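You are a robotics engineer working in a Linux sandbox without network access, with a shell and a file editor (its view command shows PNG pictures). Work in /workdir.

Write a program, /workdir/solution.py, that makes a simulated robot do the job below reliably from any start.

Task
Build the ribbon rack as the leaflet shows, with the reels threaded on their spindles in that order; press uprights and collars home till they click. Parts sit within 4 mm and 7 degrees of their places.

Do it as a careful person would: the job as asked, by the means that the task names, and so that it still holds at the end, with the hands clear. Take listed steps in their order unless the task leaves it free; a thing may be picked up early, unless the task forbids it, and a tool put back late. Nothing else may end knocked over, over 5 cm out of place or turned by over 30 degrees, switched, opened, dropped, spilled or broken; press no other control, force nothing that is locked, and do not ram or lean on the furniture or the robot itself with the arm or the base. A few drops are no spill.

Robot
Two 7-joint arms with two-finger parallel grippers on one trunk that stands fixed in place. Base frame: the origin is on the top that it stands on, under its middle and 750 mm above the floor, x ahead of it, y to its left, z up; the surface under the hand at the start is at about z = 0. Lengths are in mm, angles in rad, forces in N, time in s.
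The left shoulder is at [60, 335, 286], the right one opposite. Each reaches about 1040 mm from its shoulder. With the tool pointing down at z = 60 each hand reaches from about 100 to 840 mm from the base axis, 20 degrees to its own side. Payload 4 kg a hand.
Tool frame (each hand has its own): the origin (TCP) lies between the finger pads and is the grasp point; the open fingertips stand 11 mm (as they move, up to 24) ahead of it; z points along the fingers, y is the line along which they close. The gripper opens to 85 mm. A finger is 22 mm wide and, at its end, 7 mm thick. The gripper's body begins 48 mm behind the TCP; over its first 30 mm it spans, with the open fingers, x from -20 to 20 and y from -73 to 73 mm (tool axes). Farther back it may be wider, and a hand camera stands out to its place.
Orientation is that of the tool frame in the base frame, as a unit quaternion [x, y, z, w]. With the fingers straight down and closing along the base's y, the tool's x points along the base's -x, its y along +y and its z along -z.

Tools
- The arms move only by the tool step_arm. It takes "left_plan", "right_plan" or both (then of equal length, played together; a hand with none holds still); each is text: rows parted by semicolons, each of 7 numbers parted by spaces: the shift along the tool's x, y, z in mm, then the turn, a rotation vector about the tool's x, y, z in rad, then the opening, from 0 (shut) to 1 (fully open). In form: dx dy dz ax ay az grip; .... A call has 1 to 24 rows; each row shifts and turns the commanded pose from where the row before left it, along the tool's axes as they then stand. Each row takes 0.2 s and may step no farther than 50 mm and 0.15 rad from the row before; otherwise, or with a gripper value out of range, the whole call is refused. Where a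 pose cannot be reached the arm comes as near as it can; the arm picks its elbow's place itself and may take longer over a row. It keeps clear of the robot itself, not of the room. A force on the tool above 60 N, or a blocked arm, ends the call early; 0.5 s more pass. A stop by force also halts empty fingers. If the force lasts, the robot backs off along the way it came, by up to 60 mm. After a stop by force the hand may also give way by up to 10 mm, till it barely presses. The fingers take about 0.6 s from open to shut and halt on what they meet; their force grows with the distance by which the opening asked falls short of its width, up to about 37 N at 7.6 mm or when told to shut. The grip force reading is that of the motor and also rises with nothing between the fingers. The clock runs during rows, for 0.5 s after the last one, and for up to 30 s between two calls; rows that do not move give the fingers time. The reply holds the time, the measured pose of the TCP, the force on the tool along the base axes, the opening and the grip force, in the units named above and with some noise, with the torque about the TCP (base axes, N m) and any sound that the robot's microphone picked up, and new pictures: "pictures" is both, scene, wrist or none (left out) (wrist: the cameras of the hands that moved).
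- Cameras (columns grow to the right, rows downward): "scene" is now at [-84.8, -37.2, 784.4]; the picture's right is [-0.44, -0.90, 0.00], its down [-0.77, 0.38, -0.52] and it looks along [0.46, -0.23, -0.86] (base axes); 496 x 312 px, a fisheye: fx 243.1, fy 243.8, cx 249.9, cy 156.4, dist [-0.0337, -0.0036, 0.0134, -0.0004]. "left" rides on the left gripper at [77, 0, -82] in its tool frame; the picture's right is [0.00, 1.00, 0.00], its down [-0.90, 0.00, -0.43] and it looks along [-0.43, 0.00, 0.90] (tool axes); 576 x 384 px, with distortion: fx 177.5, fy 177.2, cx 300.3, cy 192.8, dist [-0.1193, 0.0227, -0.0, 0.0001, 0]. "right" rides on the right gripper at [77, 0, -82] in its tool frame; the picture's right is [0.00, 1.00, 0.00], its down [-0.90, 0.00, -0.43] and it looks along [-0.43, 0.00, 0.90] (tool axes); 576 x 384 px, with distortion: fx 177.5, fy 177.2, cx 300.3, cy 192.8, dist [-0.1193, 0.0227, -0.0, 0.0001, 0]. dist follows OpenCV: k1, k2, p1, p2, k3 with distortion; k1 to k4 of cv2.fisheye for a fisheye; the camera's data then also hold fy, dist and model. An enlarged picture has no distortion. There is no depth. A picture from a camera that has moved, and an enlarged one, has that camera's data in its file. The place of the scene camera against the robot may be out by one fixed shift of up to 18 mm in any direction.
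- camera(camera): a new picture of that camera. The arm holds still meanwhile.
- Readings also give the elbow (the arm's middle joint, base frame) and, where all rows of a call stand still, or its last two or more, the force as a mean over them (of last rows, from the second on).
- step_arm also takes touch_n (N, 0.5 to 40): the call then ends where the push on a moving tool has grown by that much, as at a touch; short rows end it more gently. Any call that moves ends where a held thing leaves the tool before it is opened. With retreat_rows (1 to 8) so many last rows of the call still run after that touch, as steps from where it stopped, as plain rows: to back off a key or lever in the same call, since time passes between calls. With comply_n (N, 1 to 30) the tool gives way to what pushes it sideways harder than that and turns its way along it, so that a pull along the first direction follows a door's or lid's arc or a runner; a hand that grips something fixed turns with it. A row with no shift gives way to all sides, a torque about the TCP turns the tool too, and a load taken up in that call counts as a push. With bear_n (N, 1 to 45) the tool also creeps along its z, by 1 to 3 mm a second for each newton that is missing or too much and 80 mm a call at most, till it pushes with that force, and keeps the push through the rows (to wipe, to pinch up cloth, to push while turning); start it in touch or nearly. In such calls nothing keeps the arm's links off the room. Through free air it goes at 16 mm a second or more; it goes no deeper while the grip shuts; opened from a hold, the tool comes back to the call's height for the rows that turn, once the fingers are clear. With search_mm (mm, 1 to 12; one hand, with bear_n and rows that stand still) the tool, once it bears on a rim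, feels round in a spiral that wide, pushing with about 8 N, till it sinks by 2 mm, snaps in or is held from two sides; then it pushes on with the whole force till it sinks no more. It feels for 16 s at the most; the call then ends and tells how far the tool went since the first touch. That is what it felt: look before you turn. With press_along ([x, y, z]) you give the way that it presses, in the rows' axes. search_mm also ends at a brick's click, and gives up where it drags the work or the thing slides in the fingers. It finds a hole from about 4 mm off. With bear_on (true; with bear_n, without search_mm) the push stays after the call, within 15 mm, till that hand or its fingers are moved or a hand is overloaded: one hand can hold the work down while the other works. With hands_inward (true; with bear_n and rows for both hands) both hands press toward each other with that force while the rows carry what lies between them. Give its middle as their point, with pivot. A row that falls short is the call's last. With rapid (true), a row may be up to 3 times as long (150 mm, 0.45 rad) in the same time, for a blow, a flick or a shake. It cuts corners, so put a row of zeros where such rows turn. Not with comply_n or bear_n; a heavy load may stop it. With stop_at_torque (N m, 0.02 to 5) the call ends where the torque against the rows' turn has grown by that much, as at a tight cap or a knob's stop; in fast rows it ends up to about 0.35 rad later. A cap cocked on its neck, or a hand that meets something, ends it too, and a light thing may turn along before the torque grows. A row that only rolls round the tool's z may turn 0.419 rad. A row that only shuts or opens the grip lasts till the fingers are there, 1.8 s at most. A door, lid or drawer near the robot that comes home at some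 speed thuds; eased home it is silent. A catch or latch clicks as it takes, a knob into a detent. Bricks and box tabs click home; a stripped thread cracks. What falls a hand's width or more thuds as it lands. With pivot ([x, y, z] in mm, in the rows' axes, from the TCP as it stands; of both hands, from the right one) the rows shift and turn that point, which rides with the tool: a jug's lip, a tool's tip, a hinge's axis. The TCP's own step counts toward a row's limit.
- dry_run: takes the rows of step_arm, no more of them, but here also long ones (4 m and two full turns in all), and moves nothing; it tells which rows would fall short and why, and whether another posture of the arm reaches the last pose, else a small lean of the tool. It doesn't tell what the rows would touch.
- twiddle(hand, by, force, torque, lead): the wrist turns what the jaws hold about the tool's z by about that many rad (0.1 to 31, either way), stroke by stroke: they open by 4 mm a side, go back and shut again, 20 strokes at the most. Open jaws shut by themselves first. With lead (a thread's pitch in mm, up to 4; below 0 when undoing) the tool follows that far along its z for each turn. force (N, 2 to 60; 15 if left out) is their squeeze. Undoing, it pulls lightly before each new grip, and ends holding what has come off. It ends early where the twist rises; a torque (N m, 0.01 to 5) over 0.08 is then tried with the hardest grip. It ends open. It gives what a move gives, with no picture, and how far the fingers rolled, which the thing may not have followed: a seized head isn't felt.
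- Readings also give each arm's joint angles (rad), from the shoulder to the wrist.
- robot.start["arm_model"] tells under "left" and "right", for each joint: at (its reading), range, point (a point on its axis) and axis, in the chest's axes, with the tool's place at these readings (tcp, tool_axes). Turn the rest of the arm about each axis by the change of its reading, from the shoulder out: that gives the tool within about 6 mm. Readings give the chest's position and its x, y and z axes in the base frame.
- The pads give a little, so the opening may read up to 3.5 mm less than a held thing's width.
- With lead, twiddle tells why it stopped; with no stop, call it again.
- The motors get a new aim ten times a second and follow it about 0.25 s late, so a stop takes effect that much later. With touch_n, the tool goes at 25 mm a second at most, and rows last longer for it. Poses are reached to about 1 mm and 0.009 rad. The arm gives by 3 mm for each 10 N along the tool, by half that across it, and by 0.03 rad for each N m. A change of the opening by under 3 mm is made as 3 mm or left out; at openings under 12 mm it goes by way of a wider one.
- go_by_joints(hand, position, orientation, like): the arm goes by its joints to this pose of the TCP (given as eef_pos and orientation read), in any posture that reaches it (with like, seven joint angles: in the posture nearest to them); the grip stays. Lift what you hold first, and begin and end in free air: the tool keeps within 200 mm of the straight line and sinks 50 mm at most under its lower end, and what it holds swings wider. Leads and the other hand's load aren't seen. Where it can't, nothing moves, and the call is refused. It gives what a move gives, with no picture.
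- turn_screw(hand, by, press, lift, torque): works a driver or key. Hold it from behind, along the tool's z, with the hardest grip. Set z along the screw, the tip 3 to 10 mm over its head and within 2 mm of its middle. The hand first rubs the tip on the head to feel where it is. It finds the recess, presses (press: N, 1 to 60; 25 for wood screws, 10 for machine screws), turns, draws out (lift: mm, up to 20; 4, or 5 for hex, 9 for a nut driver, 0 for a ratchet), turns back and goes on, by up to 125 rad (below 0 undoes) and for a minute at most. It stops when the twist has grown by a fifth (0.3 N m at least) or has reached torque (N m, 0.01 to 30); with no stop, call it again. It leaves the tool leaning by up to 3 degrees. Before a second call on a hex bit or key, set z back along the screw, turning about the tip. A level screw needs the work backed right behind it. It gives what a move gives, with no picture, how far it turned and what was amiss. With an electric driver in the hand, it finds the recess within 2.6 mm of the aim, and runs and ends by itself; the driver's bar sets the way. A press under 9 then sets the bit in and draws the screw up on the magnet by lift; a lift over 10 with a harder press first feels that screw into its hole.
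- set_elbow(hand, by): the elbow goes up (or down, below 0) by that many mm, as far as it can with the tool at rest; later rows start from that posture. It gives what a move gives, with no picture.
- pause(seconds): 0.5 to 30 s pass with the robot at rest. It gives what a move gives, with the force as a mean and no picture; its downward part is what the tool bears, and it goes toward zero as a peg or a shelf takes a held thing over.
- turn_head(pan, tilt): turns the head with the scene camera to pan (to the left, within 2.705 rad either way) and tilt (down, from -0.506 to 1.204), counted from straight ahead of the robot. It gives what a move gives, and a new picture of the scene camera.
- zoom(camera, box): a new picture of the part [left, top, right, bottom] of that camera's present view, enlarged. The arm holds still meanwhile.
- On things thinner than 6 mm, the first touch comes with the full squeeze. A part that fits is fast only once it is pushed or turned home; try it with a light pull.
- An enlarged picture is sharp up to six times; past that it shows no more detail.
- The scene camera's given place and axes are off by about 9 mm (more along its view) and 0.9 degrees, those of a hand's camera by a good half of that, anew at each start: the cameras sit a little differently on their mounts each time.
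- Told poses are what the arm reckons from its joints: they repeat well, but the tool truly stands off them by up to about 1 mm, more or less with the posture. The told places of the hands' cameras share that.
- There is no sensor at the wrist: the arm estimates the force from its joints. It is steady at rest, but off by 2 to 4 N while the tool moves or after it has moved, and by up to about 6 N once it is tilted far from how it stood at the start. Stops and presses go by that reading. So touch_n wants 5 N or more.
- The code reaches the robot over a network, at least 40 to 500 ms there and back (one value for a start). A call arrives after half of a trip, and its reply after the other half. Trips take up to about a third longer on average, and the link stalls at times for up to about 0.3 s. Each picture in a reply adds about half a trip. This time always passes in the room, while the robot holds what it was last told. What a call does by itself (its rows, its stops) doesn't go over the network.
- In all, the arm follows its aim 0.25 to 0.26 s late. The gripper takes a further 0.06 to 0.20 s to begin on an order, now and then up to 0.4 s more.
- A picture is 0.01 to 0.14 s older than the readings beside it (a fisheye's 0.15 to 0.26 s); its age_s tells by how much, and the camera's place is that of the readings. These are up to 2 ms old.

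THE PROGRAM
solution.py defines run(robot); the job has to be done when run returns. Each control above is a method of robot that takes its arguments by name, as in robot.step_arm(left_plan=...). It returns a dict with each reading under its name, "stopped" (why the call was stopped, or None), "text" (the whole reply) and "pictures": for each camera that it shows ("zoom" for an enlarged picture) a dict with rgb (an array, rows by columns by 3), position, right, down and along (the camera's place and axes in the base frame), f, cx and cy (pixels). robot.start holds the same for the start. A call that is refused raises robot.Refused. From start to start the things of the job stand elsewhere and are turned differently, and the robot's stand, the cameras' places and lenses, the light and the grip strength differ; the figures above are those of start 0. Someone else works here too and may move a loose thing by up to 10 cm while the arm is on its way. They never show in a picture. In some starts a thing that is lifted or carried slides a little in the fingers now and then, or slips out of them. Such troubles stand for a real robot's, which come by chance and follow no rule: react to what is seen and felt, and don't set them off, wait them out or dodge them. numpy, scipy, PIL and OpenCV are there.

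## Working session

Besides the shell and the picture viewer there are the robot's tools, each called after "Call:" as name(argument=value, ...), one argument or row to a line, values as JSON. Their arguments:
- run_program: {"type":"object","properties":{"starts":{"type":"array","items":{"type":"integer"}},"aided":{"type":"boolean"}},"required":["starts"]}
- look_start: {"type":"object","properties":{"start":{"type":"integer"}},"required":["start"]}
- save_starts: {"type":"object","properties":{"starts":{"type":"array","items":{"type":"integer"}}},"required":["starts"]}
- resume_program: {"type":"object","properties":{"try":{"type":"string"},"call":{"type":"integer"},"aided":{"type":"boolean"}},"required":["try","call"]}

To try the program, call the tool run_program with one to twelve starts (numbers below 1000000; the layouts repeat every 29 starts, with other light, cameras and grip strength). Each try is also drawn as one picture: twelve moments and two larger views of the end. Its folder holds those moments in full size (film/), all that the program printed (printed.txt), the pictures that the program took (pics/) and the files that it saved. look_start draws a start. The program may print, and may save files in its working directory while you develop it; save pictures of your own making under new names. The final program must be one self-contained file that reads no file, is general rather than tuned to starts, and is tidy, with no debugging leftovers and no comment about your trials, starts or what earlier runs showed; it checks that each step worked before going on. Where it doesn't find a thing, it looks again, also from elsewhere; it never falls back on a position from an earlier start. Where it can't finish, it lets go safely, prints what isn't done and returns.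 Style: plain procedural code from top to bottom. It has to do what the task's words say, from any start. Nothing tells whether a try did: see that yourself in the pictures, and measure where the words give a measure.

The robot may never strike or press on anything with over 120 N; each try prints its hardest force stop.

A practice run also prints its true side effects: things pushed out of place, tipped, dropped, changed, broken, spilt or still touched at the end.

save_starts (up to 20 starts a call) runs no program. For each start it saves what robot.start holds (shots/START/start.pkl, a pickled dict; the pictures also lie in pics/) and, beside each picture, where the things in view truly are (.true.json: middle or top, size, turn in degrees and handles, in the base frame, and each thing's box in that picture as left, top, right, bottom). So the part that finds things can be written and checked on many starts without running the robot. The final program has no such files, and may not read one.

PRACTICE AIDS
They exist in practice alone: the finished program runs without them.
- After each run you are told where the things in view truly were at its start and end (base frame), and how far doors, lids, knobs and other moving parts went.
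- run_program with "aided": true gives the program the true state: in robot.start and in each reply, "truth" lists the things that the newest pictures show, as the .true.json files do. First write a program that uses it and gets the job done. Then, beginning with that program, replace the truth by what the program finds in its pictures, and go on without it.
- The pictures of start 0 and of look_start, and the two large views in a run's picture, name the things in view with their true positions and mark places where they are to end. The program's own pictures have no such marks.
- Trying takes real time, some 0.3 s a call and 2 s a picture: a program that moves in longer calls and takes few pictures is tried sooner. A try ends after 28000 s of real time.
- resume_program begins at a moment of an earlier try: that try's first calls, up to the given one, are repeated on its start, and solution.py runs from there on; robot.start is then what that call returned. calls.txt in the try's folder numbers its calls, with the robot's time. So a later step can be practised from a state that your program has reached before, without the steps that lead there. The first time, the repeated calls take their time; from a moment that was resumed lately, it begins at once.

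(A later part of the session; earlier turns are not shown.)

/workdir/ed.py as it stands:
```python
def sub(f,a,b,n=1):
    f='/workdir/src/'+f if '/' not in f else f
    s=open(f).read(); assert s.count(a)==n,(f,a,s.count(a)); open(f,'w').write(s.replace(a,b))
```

```bash
cd /workdir; ls; wc -l src/*; cat mk.py; cat /tmp/e3.py
```

```text
dev.py
dev0.py
devdrop.py
devopen.py
devup.py
ed.py
ex.py
fk.py
ins.py
kin.py
lg.sh
lib0.py
m1.py
m2.py
meas.py
meas2.py
mk.py
mont.py
off.py
offc.py
pics
runs
sh.py
sh2.py
shots
showshots.py
sim.py
solution.py
src
src_020
src_022
src_024
start0
t1.py
t10.py
t11.py
t12.py
t13.py
t14.py
t15.py
t16.py
t17.py
t18.py
t19.py
t2.py
t20.py
t21.py
t22.py
t23.py
t24.py
t25.py
t26.py
t27.py
t28.py
t29.py
t3.py
t30.py
t4.py
t5.py
t6.py
t7.py
t8.py
t9.py
tab.py
   413 src/a_shapes.py
   233 src/b_motion.py
   322 src/c_vision.py
   122 src/d_look.py
   118 src/da_survey.py
   287 src/db_search.py
   166 src/e_handle.py
   417 src/f_steps.py
   127 src/g_main.py
    98 src/z_dev.py
  2303 total
import sys,glob
# mk.py devfile | final
fs=sorted(glob.glob('src/[a-z]*_*.py'))
if sys.argv[1]=='final': s='\n\n'.join(open(f).read() for f in fs[:-1])
else: s='\n\n'.join(open(f).read() for f in fs)+'\n'+open(sys.argv[1]).read()
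open('solution.py','w').write(s); compile(s,'s','exec'); print(len(s.splitlines()),'lines',[f[4:] for f in fs])
exec(open('/workdir/ed.py').read())
def cut(f,a,b,new):
    f='/workdir/src/'+f; s=open(f).read(); i=s.index(a); j=s.index(b,i) if b else len(s); open(f,'w').write(s[:i]+new+s[j:])
```

```bash
cd /workdir; cat src/a_shapes.py src/b_motion.py
```

```text
"""Builds the ribbon rack of the leaflet.

Every part has a model (convex pieces and edges). The hand cameras find the parts, the models are fitted
to the pictures, and grips and paths are chosen so that hand and arm keep clear of all that is known.
Lengths are in mm. Poses are 4 x 4 matrices in the base frame. Round parts have their axis along z.
"""
from contextlib import contextmanager, suppress
from functools import lru_cache
from itertools import product

import cv2
import numpy as np
from scipy.ndimage import maximum_filter
from scipy.optimize import least_squares, linprog
from scipy.spatial import ConvexHull
from scipy.spatial.transform import Rotation

# The leaflet. Rack axes: x to the right as seen from the brass rule, y to the back, z up.
UPPER_REELS = ('red', 'orange', 'yellow', 'green', 'blue')      # from the flange on, which lies to the left
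LOWER_REELS = ('purple', 'pink', 'white', 'teal')
ROLLS = {'upper roll': UPPER_REELS, 'lower roll': LOWER_REELS}  # spindles with their reels and collars
OPEN_ROLLS = {f'spindle with reels up to {reels[i]}': reels[:i + 1] for reels in ROLLS.values() for i in range(len(reels))}
THREADED = {**ROLLS, **OPEN_ROLLS}
COLOURS = {'red': (358, 0.63, 0.7), 'orange': (26, 0.72, 0.8), 'yellow': (48, 0.63, 0.88), 'green': (106, 0.39, 0.55),
           'blue': (220, 0.5, 0.62), 'purple': (283, 0.4, 0.6), 'pink': (350, 0.31, 0.88), 'white': (40, 0.06, 0.9),
           'teal': (173, 0.48, 0.56), 'collar': (35, 0.1, 0.3), 'spindle': (35, 0.42, 0.78), 'bar': (40, 0.68, 0.56)}
BASE_TOP, SLOT_X, SLOT_Y = 24.0, 65.8, 3.15
UPPER_NOTCH, LOWER_NOTCH, BAR_NOTCH = (51.0, 94.8), (-11.7, 44.8), (-58.5, 25.8)    # (y, z) of the axes
FLANGE_LOW, FLANGE_HIGH, SHOULDER, SPINDLE_TIP = 16.0, 21.0, 123.3, 149.0           # along the spindle

# The parts tray: two slots with the uprights, a stand with a hole for each spindle, and a cradle for the bar.
MAT_TOP, HOLDER_TOP, STAND_TOP = 8.0, 21.0, 25.0
HOLDER_SLOTS = ((-35.0, 57.0), (-95.0, 57.0))
STAND_HOLES = ((35.0, 60.0), (95.0, 60.0))
CRADLE = (0.0, -110.0, 24.0)

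UPRIGHT_OUTLINE = (
    (-75, 0), (-75, 34.3), (-71.8, 39.2), (-66.3, 39.2), (-63.2, 34.3), (-63.2, 21.8), (-53.8, 21.8),
    (-53.8, 34.3), (-50.3, 39.2), (-45.3, 39.2), (-24.6, 58), (-19.4, 58), (-16.3, 53), (-16.3, 40.8),
    (-7.1, 40.8), (-7.1, 53), (-3.7, 58), (1.3, 58), (38.2, 108), (43.1, 108), (46.3, 103), (46.3, 90.8),
    (55.6, 90.8), (55.6, 103), (58.9, 108), (63.9, 108), (75, 93.4), (75, 0), (53.1, 0), (53.1, -12),
    (-46.9, -12), (-46.9, 0))

WORK_AREA = np.array(((20.0, -680.0), (820.0, 680.0)))
SPARE_OPENING, TIGHT_OPENING, LIFT, HIGH = 12.0, 5.0, 30.0, 345.0
GOOD_FIT = 0.65     # the share of a part's edges that a picture has to bear out

X, Y, Z = np.eye(3)
STATE = {}      # the robot, its last reply and its arm model
HANDS = {}      # for each hand: commanded pose, opening, held part, camera correction
PARTS = {}      # for each part found: name, shape, pose, and the part that it sits in
LOST = {}       # the parts that have to be looked for


class Trouble(Exception):
    """A step did not work out."""


class NoWay(Trouble):
    """No grip gets a part to its place from where it lies."""


class CameApart(Exception):
    """A roll has lost its collar in a fall."""


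# ---------------------------------------------------------------- poses

def turn(vector):
    return cv2.Rodrigues(np.array(vector, float))[0]


def turn_of(matrix):
    return Rotation.from_matrix(matrix).as_rotvec()


def pose(place=(0, 0, 0), axes=None):
    result = np.eye(4)
    result[:3, 3] = place
    if axes is not None:
        result[:3, :3] = axes
    return result


def spun(axis, degrees):
    return pose(axes=turn(np.radians(degrees) * np.asarray(axis)))


def inverse(frame):
    return pose(-frame[:3, 3] @ frame[:3, :3], frame[:3, :3].T)


def placed(frame, points):
    return np.asarray(points, float) @ frame[:3, :3].T + frame[:3, 3]


def shifted(frame, by):
    return pose(by) @ frame


def unit(vector):
    return vector / (np.linalg.norm(vector, axis=-1, keepdims=True) + 1e-12)


def angle_between(a, b):
    return np.degrees(np.arccos(np.clip(unit(a) @ unit(b), -1, 1)))


def pointed(frame, axis):
    """The frame, turned the shortest way till its z lies along axis."""
    about = np.cross(frame[:3, 2], unit(axis))
    angle = np.arctan2(np.linalg.norm(about), frame[:3, 2] @ unit(axis))
    return pose(frame[:3, 3], turn(angle * unit(about + 1e-9 * frame[:3, 0])) @ frame[:3, :3])


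def gap(a, b):
    """Distance and angle (degrees) between two poses."""
    return np.linalg.norm(a[:3, 3] - b[:3, 3]), np.degrees(np.linalg.norm(turn_of(a[:3, :3].T @ b[:3, :3])))


def yaw_of(frame):
    return np.degrees(np.arctan2(frame[1, 0], frame[0, 0]))


def downward(yaw, pitch=0, roll=0):
    """Fingers down; at yaw 0 the camera is on the robot's side, and pitch swings the fingers towards it."""
    return spun(Z, yaw) @ spun(Y, 180 + pitch) @ spun(X, roll)


# ---------------------------------------------------------------- shapes

def block(x0, x1, y0, y1, z0, z1):
    return np.array([(x, y, z) for x in (x0, x1) for y in (y0, y1) for z in (z0, z1)], float)


def slab(outline, half):
    return np.array([(x, y, z) for x in (-half, half) for y, z in outline], float)


def ring(radius, z, count, middle=(0, 0)):
    """Edge samples of a circle: rows of place and direction."""
    t = np.arange(count) * 2 * np.pi / count
    return np.c_[middle[0] + radius * np.cos(t), middle[1] + radius * np.sin(t), z + 0 * t, -np.sin(t), np.cos(t), 0 * t]


def drum(radius, z0, z1):
    return np.vstack([ring(radius, z, 16)[:, :3] for z in (z0, z1)])


def line(a, b, spacing=5.0, margin=1.5):
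    """Edge samples of a straight edge."""
    a, b = np.array(a, float), np.array(b, float)
    length = np.linalg.norm(b - a)
    count = max(1, round((length - 2 * margin) / spacing))
    along = margin + (np.arange(count) + 0.5) * (length - 2 * margin) / count
    return np.c_[a + along[:, None] * unit(b - a), np.tile(unit(b - a), (count, 1))]


def rectangle(x0, x1, y0, y1, z, spacing=5.0, margin=1.5):
    corners = ((x0, y0, z), (x1, y0, z), (x1, y1, z), (x0, y1, z))
    return np.vstack([line(corners[i - 1], corners[i], spacing, margin) for i in range(4)])


def skin_of(corners, spacing):
    """Points spread over the surface of a convex piece."""
    points = []
    for a, b, c in corners[ConvexHull(corners).simplices]:
        n = int(max(np.linalg.norm(b - a), np.linalg.norm(c - a), np.linalg.norm(c - b)) / spacing * 1.5) + 1
        points += [a + (b - a) * i / n + (c - a) * j / n for i in range(n + 1) for j in range(n + 1 - i)]
    points = np.vstack([corners, points])
    return points[np.unique(np.round(points / spacing), axis=0, return_index=True)[1]]


def make_shape(pieces, edges=(), rods=(), spacing=5.0):
    """A shape: convex pieces as planes, points on its skin, sharp edges, and rods (radius, z0, z1) with outlines."""
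    faces = [np.unique(np.round(ConvexHull(piece).equations, 5), axis=0) for piece in pieces]
    most = max(len(f) for f in faces)
    corners = np.vstack(pieces)
    return {'planes': np.array([np.vstack([f, np.repeat(f[:1], most - len(f), 0)]) for f in faces]),
            'skin': np.vstack([skin_of(piece, spacing) for piece in pieces]) if spacing else corners,
            'edges': np.vstack([np.zeros((0, 6)), *edges]), 'rods': rods, 'pieces': pieces,
            'low': corners.min(0), 'high': corners.max(0)}


def turned_shape(rods, rings):
    return make_shape([drum(*rod) for rod in rods], [ring(*r) for r in rings], [rod for rod in rods if rod[0] < 20])


def reel_width(colour):
    return 20.0 if colour in UPPER_REELS else 25.0


def reel_seat(colour):
    """Where a reel belongs along its spindle."""
    reels = UPPER_REELS if colour in UPPER_REELS else LOWER_REELS
    return pose((0, 0, FLANGE_HIGH + (reels.index(colour) + 0.5) * reel_width(colour)))


def upright_seats():
    return [pose((x, 0, BASE_TOP)) for x in (-SLOT_X, SLOT_X)]


def stand_seats():
    return [pose((*hole, STAND_TOP - FLANGE_LOW)) for hole in STAND_HOLES]


def notch_seat(notch, middle):
    """Where a rod belongs in the rack: its axis points to the right, and this far along it is the rack's middle."""
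    return pose((-middle, notch[0], BASE_TOP + notch[1])) @ spun(Y, 90)


@lru_cache(maxsize=None)
def shape_of(kind):
    if kind == 'base':
        slots = [rectangle(x - 6.6, x + 6.6, SLOT_Y - 50.5, SLOT_Y + 50.5, BASE_TOP, 4) for x in (-SLOT_X, SLOT_X)]
        rule = line((-80, -76.8, BASE_TOP + 0.3), (80, -76.8, BASE_TOP + 0.3), 6)
        return make_shape([block(-92, 92, -88.2, 88.2, 0, BASE_TOP)],
                          [rectangle(-91.9, 91.9, -88.2, 88.2, BASE_TOP, 6, 8), *slots, rule], spacing=0)
    if kind == 'upright':
        o = UPRIGHT_OUTLINE
        pieces = [o[0:5] + ((-63.2, 0),), ((-63.2, 0), o[5], o[6], (-53.8, 0)),
                  ((-53.8, 0), *o[7:10], (-45.3, 0)), ((-45.3, 0), *o[9:13], (-16.3, 0)),
                  ((-16.3, 0), o[13], o[14], (-7.1, 0)), ((-7.1, 0), *o[15:18], (1.3, 0)),
                  ((1.3, 0), *o[17:21], (46.3, 0)), ((46.3, 0), o[21], o[22], (55.6, 0)),
                  ((55.6, 0), *o[23:28]), o[28:]]
        edges = [line((x, *o[i - 1]), (x, *o[i]), 5, 1) for x in (-6, 6) for i in range(len(o))]
        edges += [line((-6, *corner), (6, *corner), 2.5, 1) for corner in o[:28]]
        return make_shape([slab(piece, 6) for piece in pieces], edges, spacing=6)
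    if kind == 'tray':
        cradles = [piece for x in (-50, 50) for piece in (block(x - 5, x + 5, -125, -95, 0, 20),
                                                          block(x - 5, x + 5, -120, -114.5, 0, 29),
                                                          block(x - 5, x + 5, -105.5, -100, 0, 29))]
        return make_shape([block(-125, 125, -140, 140, 0, MAT_TOP), block(15, 115, 40, 80, 0, STAND_TOP),
                           block(-117, -13, -5, 125, 0, HOLDER_TOP), *cradles],
                          [rectangle(-125, 125, -140, 140, MAT_TOP, 10), rectangle(15, 115, 40, 80, STAND_TOP, 4),
                           *[ring(4.3, STAND_TOP, 14, hole) for hole in STAND_HOLES]], spacing=0)
    if kind == 'mat':
        return make_shape([block(-125, 125, -125, 125, 0, MAT_TOP)], [rectangle(-125, 125, -125, 125, MAT_TOP, 8)], spacing=0)
    if kind == 'leaflet':
        sides = [line((x, 0, 2), (x, 148, 262), 10) for x in (-211, 211)]
        return make_shape([slab(((-1, 0), (148, 262), (156, 262), (186, 0)), 211)],
                          [line((-211, 0, 2), (211, 0, 2), 10), *sides], spacing=0)
    if kind == 'spindle':
        return turned_shape(((4, 0, FLANGE_LOW), (16, FLANGE_LOW, FLANGE_HIGH), (5, FLANGE_HIGH, SHOULDER),
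                             (4, SHOULDER, SPINDLE_TIP)),
                            ((3.5, 0, 14), (15.4, FLANGE_LOW, 32), (15.4, FLANGE_HIGH, 32), (4.9, SHOULDER - 0.3, 14),
                             (4, SPINDLE_TIP - 0.7, 22), (3.3, SPINDLE_TIP, 16)))
    if kind == 'bar':
        return turned_shape(((7.6, -84, -75), (4, -75, 75), (7.6, 75, 84)),
                            [(7.3, z, 20) for z in (-84, -75, 75, 84)])
    if kind == 'collar':
        return turned_shape(((15.85, -5, 5),), [(r, z, n) for z in (-5, 5) for r, n in ((15.8, 36), (4.9, 16))])
    if kind == 'rack':
        members = [(shape_of('base'), np.zeros(3))] + [(shape_of('upright'), seat[:3, 3]) for seat in upright_seats()]
        return make_shape([piece + shift for shape, shift in members for piece in shape['pieces']],
                          [shape['edges'] + np.r_[shift, 0, 0, 0] for shape, shift in members], spacing=6)
    if kind in ROLLS:
        joints = np.linspace(FLANGE_HIGH + 2, SHOULDER - 0.3, len(ROLLS[kind]) + 1)
        return turned_shape(((4, 0, FLANGE_LOW), (16, FLANGE_LOW, FLANGE_HIGH), (27.2, joints[0], joints[-1]),
                             (15.85, SHOULDER, SHOULDER + 10), (4, SHOULDER + 10, SPINDLE_TIP)),
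                            ((3.5, 0, 14), (15.4, FLANGE_LOW, 32), (15.4, FLANGE_HIGH, 32), *[(27, z, 40) for z in joints],
                             (15.8, SHOULDER, 36), (15.8, SHOULDER + 10, 36), (4, SPINDLE_TIP - 0.7, 18)))
    if kind in OPEN_ROLLS:
        bare, reels = shape_of('spindle'), OPEN_ROLLS[kind]
        joints = FLANGE_HIGH + 1 + np.arange(len(reels) + 1) * reel_width(reels[0])
        return make_shape([*bare['pieces'], drum(27.2, joints[0], joints[-1])],
                          [bare['edges'], *[ring(27, z, 40) for z in joints]], bare['rods'])
    half = reel_width(kind) / 2
    return turned_shape(((27.2, -half, half),), [(r, z, n) for z in (-half, half) for r, n in ((27, 48), (11, 24), (5.9, 16))])


def fingertip(opening):
    """How far the fingertips stand ahead of the TCP."""
    return np.sqrt(57.5 ** 2 - (opening / 2 - 5.7) ** 2) - 33.5


@lru_cache(maxsize=None)
def hand_shape(opening):
    tip, half = fingertip(opening), opening / 2
    swing = np.arcsin(37 / 57.5) - np.arcsin((half - 5.7) / 57.5) - 0.12
    crank_y, crank_z = 30.6 + 31.7 * np.cos(swing), 31.7 * np.sin(swing) - 89
    pieces = []
    for side in ((1, 1, 1), (1, -1, 1)):
        pieces += [block(-11, 11, half, half + 7.5, tip - 38, tip) * side,
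                   slab(((half + 7, tip - 6), (half + 12, tip - 6), (half + 14.5, tip - 13), (half + 14.5, tip - 40),
                         (half + 7, tip - 40)), 10) * side,
                   slab(((half + 1, tip - 38), (half + 14.5, tip - 38), (half + 29, tip - 45), (half + 33, tip - 51),
                         (crank_y + 7, crank_z), (crank_y + 2, crank_z - 7), (30, -98), (7, -86)), 19.5) * side]
    camera = np.array([(x, y, z) for y in (-14, 14) for x, z in ((64, -91), (85, -81), (99, -110), (76, -121))], float)
    pieces += [block(-20, 20, -24, 24, -98, -48), drum(38, -200, -96), camera, block(30, 72, -8, 8, -130, -105),
               block(30, 79, -47, 47, -182, -129), block(-55, -30, -14, 14, -127, -81)]
    return make_shape(pieces, spacing=6)


def new_part(name, kind, frame, on=None):
    """A part at this pose, maybe seated in another. Its seats are where it is looked for first, should it get lost."""
    return {'name': name, 'kind': kind, 'shape': shape_of(kind), 'pose': frame, 'on': on, 'doubts': 0, 'seats': seats_at(frame, on)}


def seats_at(frame, on):
    return [] if on is None else [(on, inverse(on['pose']) @ frame)]


def add_part(name, kind, frame, on=None):
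    PARTS[name] = new_part(name, kind, frame, on)
    return PARTS[name]


def release(part, on):
    part.pop('hand', None)
    part.pop('in_hand', None)
    part['on'] = on


def lose(part):
    LOST[part['name']] = PARTS.pop(part['name'], part)
    part['last_seen'] = centre_of(part)
    release(part, None)
    for reel in unpack(part):
        lose(reel)


def unpack(part):
    """Lets the loose reels on a spindle count as parts of their own again. Returns them."""
    reels = [add_part(colour, colour, part['pose'] @ reel_seat(colour), part) for colour in OPEN_ROLLS.get(part['kind'], ())]
    if reels:
        part.update(kind='spindle', shape=shape_of('spindle'))
    return reels


def find(part, frame, on):
    PARTS[part['name']] = LOST.pop(part['name'])
    part.update(pose=frame, on=on, doubts=0)


def move_part(part, frame):
    """Gives the part a new pose, and takes along what sits in it."""
    for other in PARTS.values():
        if other['on'] is part:
            move_part(other, frame @ inverse(part['pose']) @ other['pose'])
    part['pose'] = frame


def middle_of(shape):
    return (shape['low'] + shape['high']) / 2


def is_small(part):
    return part['kind'] not in ('base', 'rack', 'tray', 'mat', 'leaflet')


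def is_disc(part):
    return part['kind'] in ('collar', *UPPER_REELS, *LOWER_REELS)


def centre_of(part):
    return placed(part['pose'], middle_of(part['shape']))


def can_roll(part):
    return part['kind'] != 'upright' and abs(part['pose'][2, 2]) < 0.7


def is_flat(part):
    """Whether this is an upright that lies on its face or has been taken up so, by its edges."""
    if part['kind'] != 'upright':
        return False
    return abs(part['in_hand'][1, 0]) < 0.7 if 'in_hand' in part else abs(part['pose'][2, 0]) > 0.7


def grip_width(part):
    if part['kind'] in OPEN_ROLLS:
        return 8.0
    return {'upright': 70.0 if is_flat(part) else 12.0, 'spindle': 10.0, 'bar': 8.0, 'collar': 31.5}.get(part['kind'], 54.0)


def distances_to(part, points, reach=5.0):
    """The distance from each point to the part, as far as reach; below zero inside it."""
    shape, planes = part['shape'], part['shape']['planes']
    local = placed(inverse(part['pose']), points)
    close = ((local > shape['low'] - reach) & (local < shape['high'] + reach)).all(1)
    distances = np.full(len(local), float(reach))
    distances[close] = (planes[..., :3] @ local[close].T + planes[..., 3:]).max(1).min(0)
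    return distances


def distance_to(part, points, reach=25.0):
    return distances_to(part, points, reach).min(initial=reach)


def ground_under(points):
    """The height of the top that lies under each point: table, mat, tray or base."""
    heights = np.zeros(len(points))
    for part in PARTS.values():
        if not is_small(part) and part['kind'] != 'leaflet':
            local = placed(inverse(part['pose']), points)[:, :2]
            for piece in part['shape']['pieces']:
                over = ((local > piece.min(0)[:2]) & (local < piece.max(0)[:2])).all(1)
                heights[over] = np.maximum(heights[over], piece[:, 2].max())
    return heights


def hidden_by(shape, frame, points, eye, grow):
    """Which of the points the shape, grown by so much, hides from the eye."""
    planes, local = shape['planes'], inverse(frame)
    near = planes[..., :3] @ placed(local, points).T + planes[..., 3:] - grow
    far = planes[..., :3] @ placed(local, eye)[:, None] + planes[..., 3:] - grow
    cross = near / np.where(np.abs(near - far) < 1e-9, 1e-9, near - far)
    enter = np.where(near > 0, np.where(far > 0, 2, cross), 0).max(1)
    leave = np.where((far > 0) & (near <= 0), cross, 1).min(1)
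    return (enter < leave).any(0)


# ---------------------------------------------------------------- the arms

def reading(hand, what):
    return np.array(STATE['reply'][f'{hand}_{what}'], float)


def tool_pose(hand):
    return pose(reading(hand, 'eef_pos'), Rotation.from_quat(reading(hand, 'orientation')).as_matrix())


def other_hand(hand):
    return 'left' if hand == 'right' else 'right'


def arm_at(hand, joints):
    """Tool pose, Jacobian and the joints' places for these joint angles."""
    model = STATE['arms'][hand]
    axes, shift, points, lines = np.eye(3), STATE['chest'], np.empty((7, 3)), np.empty((7, 3))
    for i, angle in enumerate(joints - model['at']):
        points[i], lines[i] = axes @ model['point'][i] + shift, axes @ model['axis'][i]
        axes = axes @ turn(model['axis'][i] * angle)
        shift = points[i] - axes @ model['point'][i]
    tool = pose(axes @ model['tcp'] + shift, axes @ model['tool_axes'].T)
    return tool, np.vstack([np.cross(lines, tool[:3, 3] - points).T, 300 * lines.T]), points


def follow(hand, joints, path):
    """The joint angles at the end of the path, taking least steps as the arm does; None where it would fall short."""
    low, high = STATE['arms'][hand]['range'].T
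    spare = np.array([0.1, 0.1, 0.1, 0.2, 0.1, 0.05, 0.08])
    low, high = np.minimum(low + spare, joints - 0.01), np.maximum(high - spare, joints + 0.01)
    for goal in path:
        for _ in range(8):
            tool, jacobian, points = arm_at(hand, joints)
            error = np.r_[goal[:3, 3] - tool[:3, 3], 300 * cv2.Rodrigues(goal[:3, :3] @ tool[:3, :3].T)[0].ravel()]
            if np.linalg.norm(error) < 3:
                break
            step = jacobian.T @ np.linalg.solve(jacobian @ jacobian.T + 4 * np.eye(6), error)
            joints = joints + step * min(1, 0.2 / np.abs(step).max())
        else:
            return None
        if (joints < low).any() or (joints > high).any() or not links_clear(hand, points):
            return None
    return joints


def links_clear(hand, points):
    """Whether upper arm, forearm and wrist keep off the table, the tall things, the trunk and the other shoulder."""
    t = np.linspace(0, 1, 8)[:, None]
    links = np.vstack([points[a] + t * (points[b] - points[a]) for a, b in ((2, 3), (3, 5), (5, 6))])
    posts = np.array([(-40, 0), STATE['shoulders'][other_hand(hand)][:2]])
    if links[:, 2].min() < 110 or np.linalg.norm(links[:, None, :2] - posts, axis=2).min() < 170:
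        return False
    low = links[links[:, 2] < 340]
    return not len(low) or all(distance_to(part, low, 70) > 58 for part in PARTS.values()
                               if part['shape']['high'][2] > 100 and 'hand' not in part)


def between(start, goal, step=20.0, degrees=6.0, round_turns=0):
    """Poses from start (left out) to goal on a straight line; round_turns adds whole turns about the tool's z."""
    swung = pointed(start, goal[:3, 2])
    swing = turn_of(swung[:3, :3] @ start[:3, :3].T)
    roll = np.radians(yaw_of(inverse(swung) @ goal)) + 2 * np.pi * round_turns
    way = goal[:3, 3] - start[:3, 3]
    count = int(max(np.linalg.norm(way) / step, np.degrees(np.hypot(roll, np.linalg.norm(swing))) / degrees)) + 1
    return [pose(start[:3, 3] + way * t, turn(swing * t) @ start[:3, :3] @ turn(roll * t * Z))
            for t in np.arange(1, count + 1) / count]


def clearance(path, opening, load=None, ignore=(), enough=25.0):
    """Least distance of the hand, and of a load (shape, pose in the tool), to the table and the parts on a path.

    Fingertips have to come close to what they pick from, so room above table, mats and base counts fourfold.
    """
    skin = hand_shape(round(opening))['skin']
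    if load is not None:
        skin = np.vstack([skin, placed(load[1], load[0]['skin'])])
    path = np.array(path)
    points = (skin @ path[:, :3, :3].transpose(0, 2, 1) + path[:, None, :3, 3]).reshape(-1, 3)
    least = min(enough, 4 * points[:, 2].min())
    for part in PARTS.values():
        if least > 0 and part['name'] not in ignore and 'hand' not in part:
            corners = outline_of(part)
            close = points[points[:, 2] < corners[:, 2].max() + least]
            close = close[((close[:, :2] > corners[:, :2].min(0) - least) & (close[:, :2] < corners[:, :2].max(0) + least)).all(1)]
            least = min(least, distance_to(part, close, least) * (4 if part['kind'] in ('mat', 'tray', 'base') else 1))
    return least


def load_of(hand):
    part = HANDS[hand]['held']
    return None if part is None else (part['shape'], part['in_hand'])


def grips(hand, part):
    return abs(reading(hand, 'gripper_width') + 1.5 - grip_width(part)) < 4.5


def take_reply(reply):
    STATE['reply'] = reply
    for hand, state in HANDS.items():
        if state['held'] is not None:
            state['held']['pose'] = tool_pose(hand) @ state['held']['in_hand']
    heard = ' '.join(line for line in reply['text'].splitlines() if line.startswith('heard'))
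    STATE['clicks'] += 'snap' in heard or 'click' in heard
    STATE['popped'] |= ' pop' in heard
    return reply['stopped']


def play(hand, path, **options):
    """Runs the poses as rows. Returns why it was stopped, or None."""
    state = HANDS[hand]
    size = -(-len(path) // -(-len(path) // 24))
    for first in range(0, len(path), size):
        start, rows = state['aim'], []
        for frame in path[first:first + size]:
            step = move_between(state['aim'], frame).reshape(2, 3) @ state['axes']
            rows.append(' '.join(f'{v:.5f}' for v in (*step.ravel(), state['grip'])))
            state['aim'], state['axes'] = frame, state['axes'] @ turn(step[1])
        stopped = take_reply(STATE['robot'].step_arm(**{f'{hand}_plan': ';'.join(rows)}, **options))
        if stopped and 'touch_n' in options:
            way = unit(state['aim'][:3, 3] - start[:3, 3])
            state['aim'] = shifted(state['aim'], way * (way @ (reading(hand, 'eef_pos') - state['aim'][:3, 3])))
        elif stopped or 'out of reach' in STATE['reply']['text']:
            state['aim'], state['axes'], stopped = tool_pose(hand), tool_pose(hand)[:3, :3], stopped or 'out of reach'
        part = state['held']
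        if part is not None and state['grip'] == 0 and not grips(hand, part):
            state['held'] = None
            lose(part)
            raise Trouble(f"the {part['name']} slipped out")
        if stopped and 'held thing left' in stopped:
            reached = np.argmin([sum(gap(state['aim'], frame)) for frame in path])
            return play(hand, between(state['aim'], path[reached]) + path[reached + 1:], **options)
        if stopped:
            return stopped
    return None


def wait(hand, rows=1):
    play(hand, [HANDS[hand]['aim']] * rows)


def set_opening(hand, opening):
    HANDS[hand]['grip'] = min(1.0, opening / 85)
    wait(hand, 3)
    return float(reading(hand, 'gripper_width'))


def go_straight(hand, goal, step=20.0):
    stopped = play(hand, between(HANDS[hand]['aim'], goal, step))
    if stopped:
        raise Trouble(f'the {hand} hand was stopped: {stopped}')


def rise(hand, by):
    """Goes straight up, as far as it can."""
    if by > 1:
        play(hand, between(HANDS[hand]['aim'], shifted(HANDS[hand]['aim'], by * Z)))


def go_exactly(hand, goal):
    """Goes straight to the goal, and makes up for what the arm falls short by."""
    go_straight(hand, goal)
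    if gap(tool_pose(hand), goal)[0] > 0.7:
        HANDS[hand]['aim'] = tool_pose(hand)
        go_straight(hand, goal)


def feel_to(hand, goal, force=6.0, step=3.0):
    """Goes straight to the goal, or till the tool touches. Returns how much of the way is left."""
    way = unit(goal[:3, 3] - HANDS[hand]['aim'][:3, 3])
    step = max(step, min(10.0, gap(HANDS[hand]['aim'], goal)[0] / 23))
    play(hand, between(HANDS[hand]['aim'], goal, step), touch_n=force)
    return way @ (goal[:3, 3] - reading(hand, 'eef_pos'))


def route(hand, joints, start, goal, opening, load):
    """A low free path up, across and down from start to goal, and the joint angles there; or None."""
    at_ends = clearance([start, goal], opening, load)
    lowest = max(start[2, 3], goal[2, 3])
    for round_turns in (0, 1, -1):
        if len(between(start, goal, 1e3, 10, round_turns)) > 38:
            continue
        for height in [None, *np.arange(lowest, max(lowest, 380) + 1, 25)]:
            first, second = (frame if height is None else shifted(frame, (height - frame[2, 3]) * Z) for frame in (start, goal))
            across = between(first, second, 28, 7.5, round_turns)
            needed = min(16, at_ends - 0.5) if len(across) < 4 else 16
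            if all(clearance(across[i::4], opening, load) > needed for i in range(min(4, len(across)))):
                path = [*between(start, first), *across, *between(second, goal)]
                path = [frame for before, frame in zip([start] + path, path) if max(gap(before, frame)) > 1e-3] or [goal]
                arrival = follow(hand, joints, path)
                if arrival is not None and clearance(path, opening, load) > min(5, at_ends - 1):
                    return path, arrival
                if arrival is None and (height is not None and height > lowest + 60):
                    break
    return None


def opening_now(hand):
    state = HANDS[hand]
    return float(reading(hand, 'gripper_width')) if state['held'] is not None else 85 * state['grip']


def travel(hand, goal):
    """Goes to the goal through free air. Returns False, without moving, where there is no way."""
    state = HANDS[hand]
    found = route(hand, reading(hand, 'joint angles'), state['aim'], goal, opening_now(hand), load_of(hand))
    if found is None:
        return False
    stopped = play(hand, found[0])
    if stopped:
        raise Trouble(f'the {hand} hand was stopped: {stopped}')
    if gap(tool_pose(hand), goal)[0] > 1.2 or gap(tool_pose(hand), goal)[1] > 0.5:
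        state['aim'] = tool_pose(hand)
        go_straight(hand, goal)
    return True


def park(hand):
    """Takes the hand aside, and gives the arm its usual posture again: elbow up and a little out."""
    state, side = HANDS[hand], 1 if hand == 'left' else -1
    goal = shifted(downward(side * 90), (440, side * 560, HIGH))
    if gap(state['aim'], goal)[0] < 5 or state['held'] is not None:
        return
    if not travel(hand, goal) and not travel(hand, pointed(pose(goal[:3, 3], state['aim'][:3, :3]), -Z)):
        rise(hand, HIGH - state['aim'][2, 3])
    stopped = take_reply(STATE['robot'].go_by_joints(
        hand=hand, position=goal[:3, 3].tolist(), orientation=Rotation.from_matrix(goal[:3, :3]).as_quat().tolist(),
        like=[-1.15, 0.5, -0.85, 1.4, 0.38, 1.48, 1.75]))
    state['aim'] = tool_pose(hand) if stopped else goal
    state['axes'] = state['aim'][:3, :3]
    if stopped:
        raise Trouble(f'the {hand} arm was stopped: {stopped}')
```

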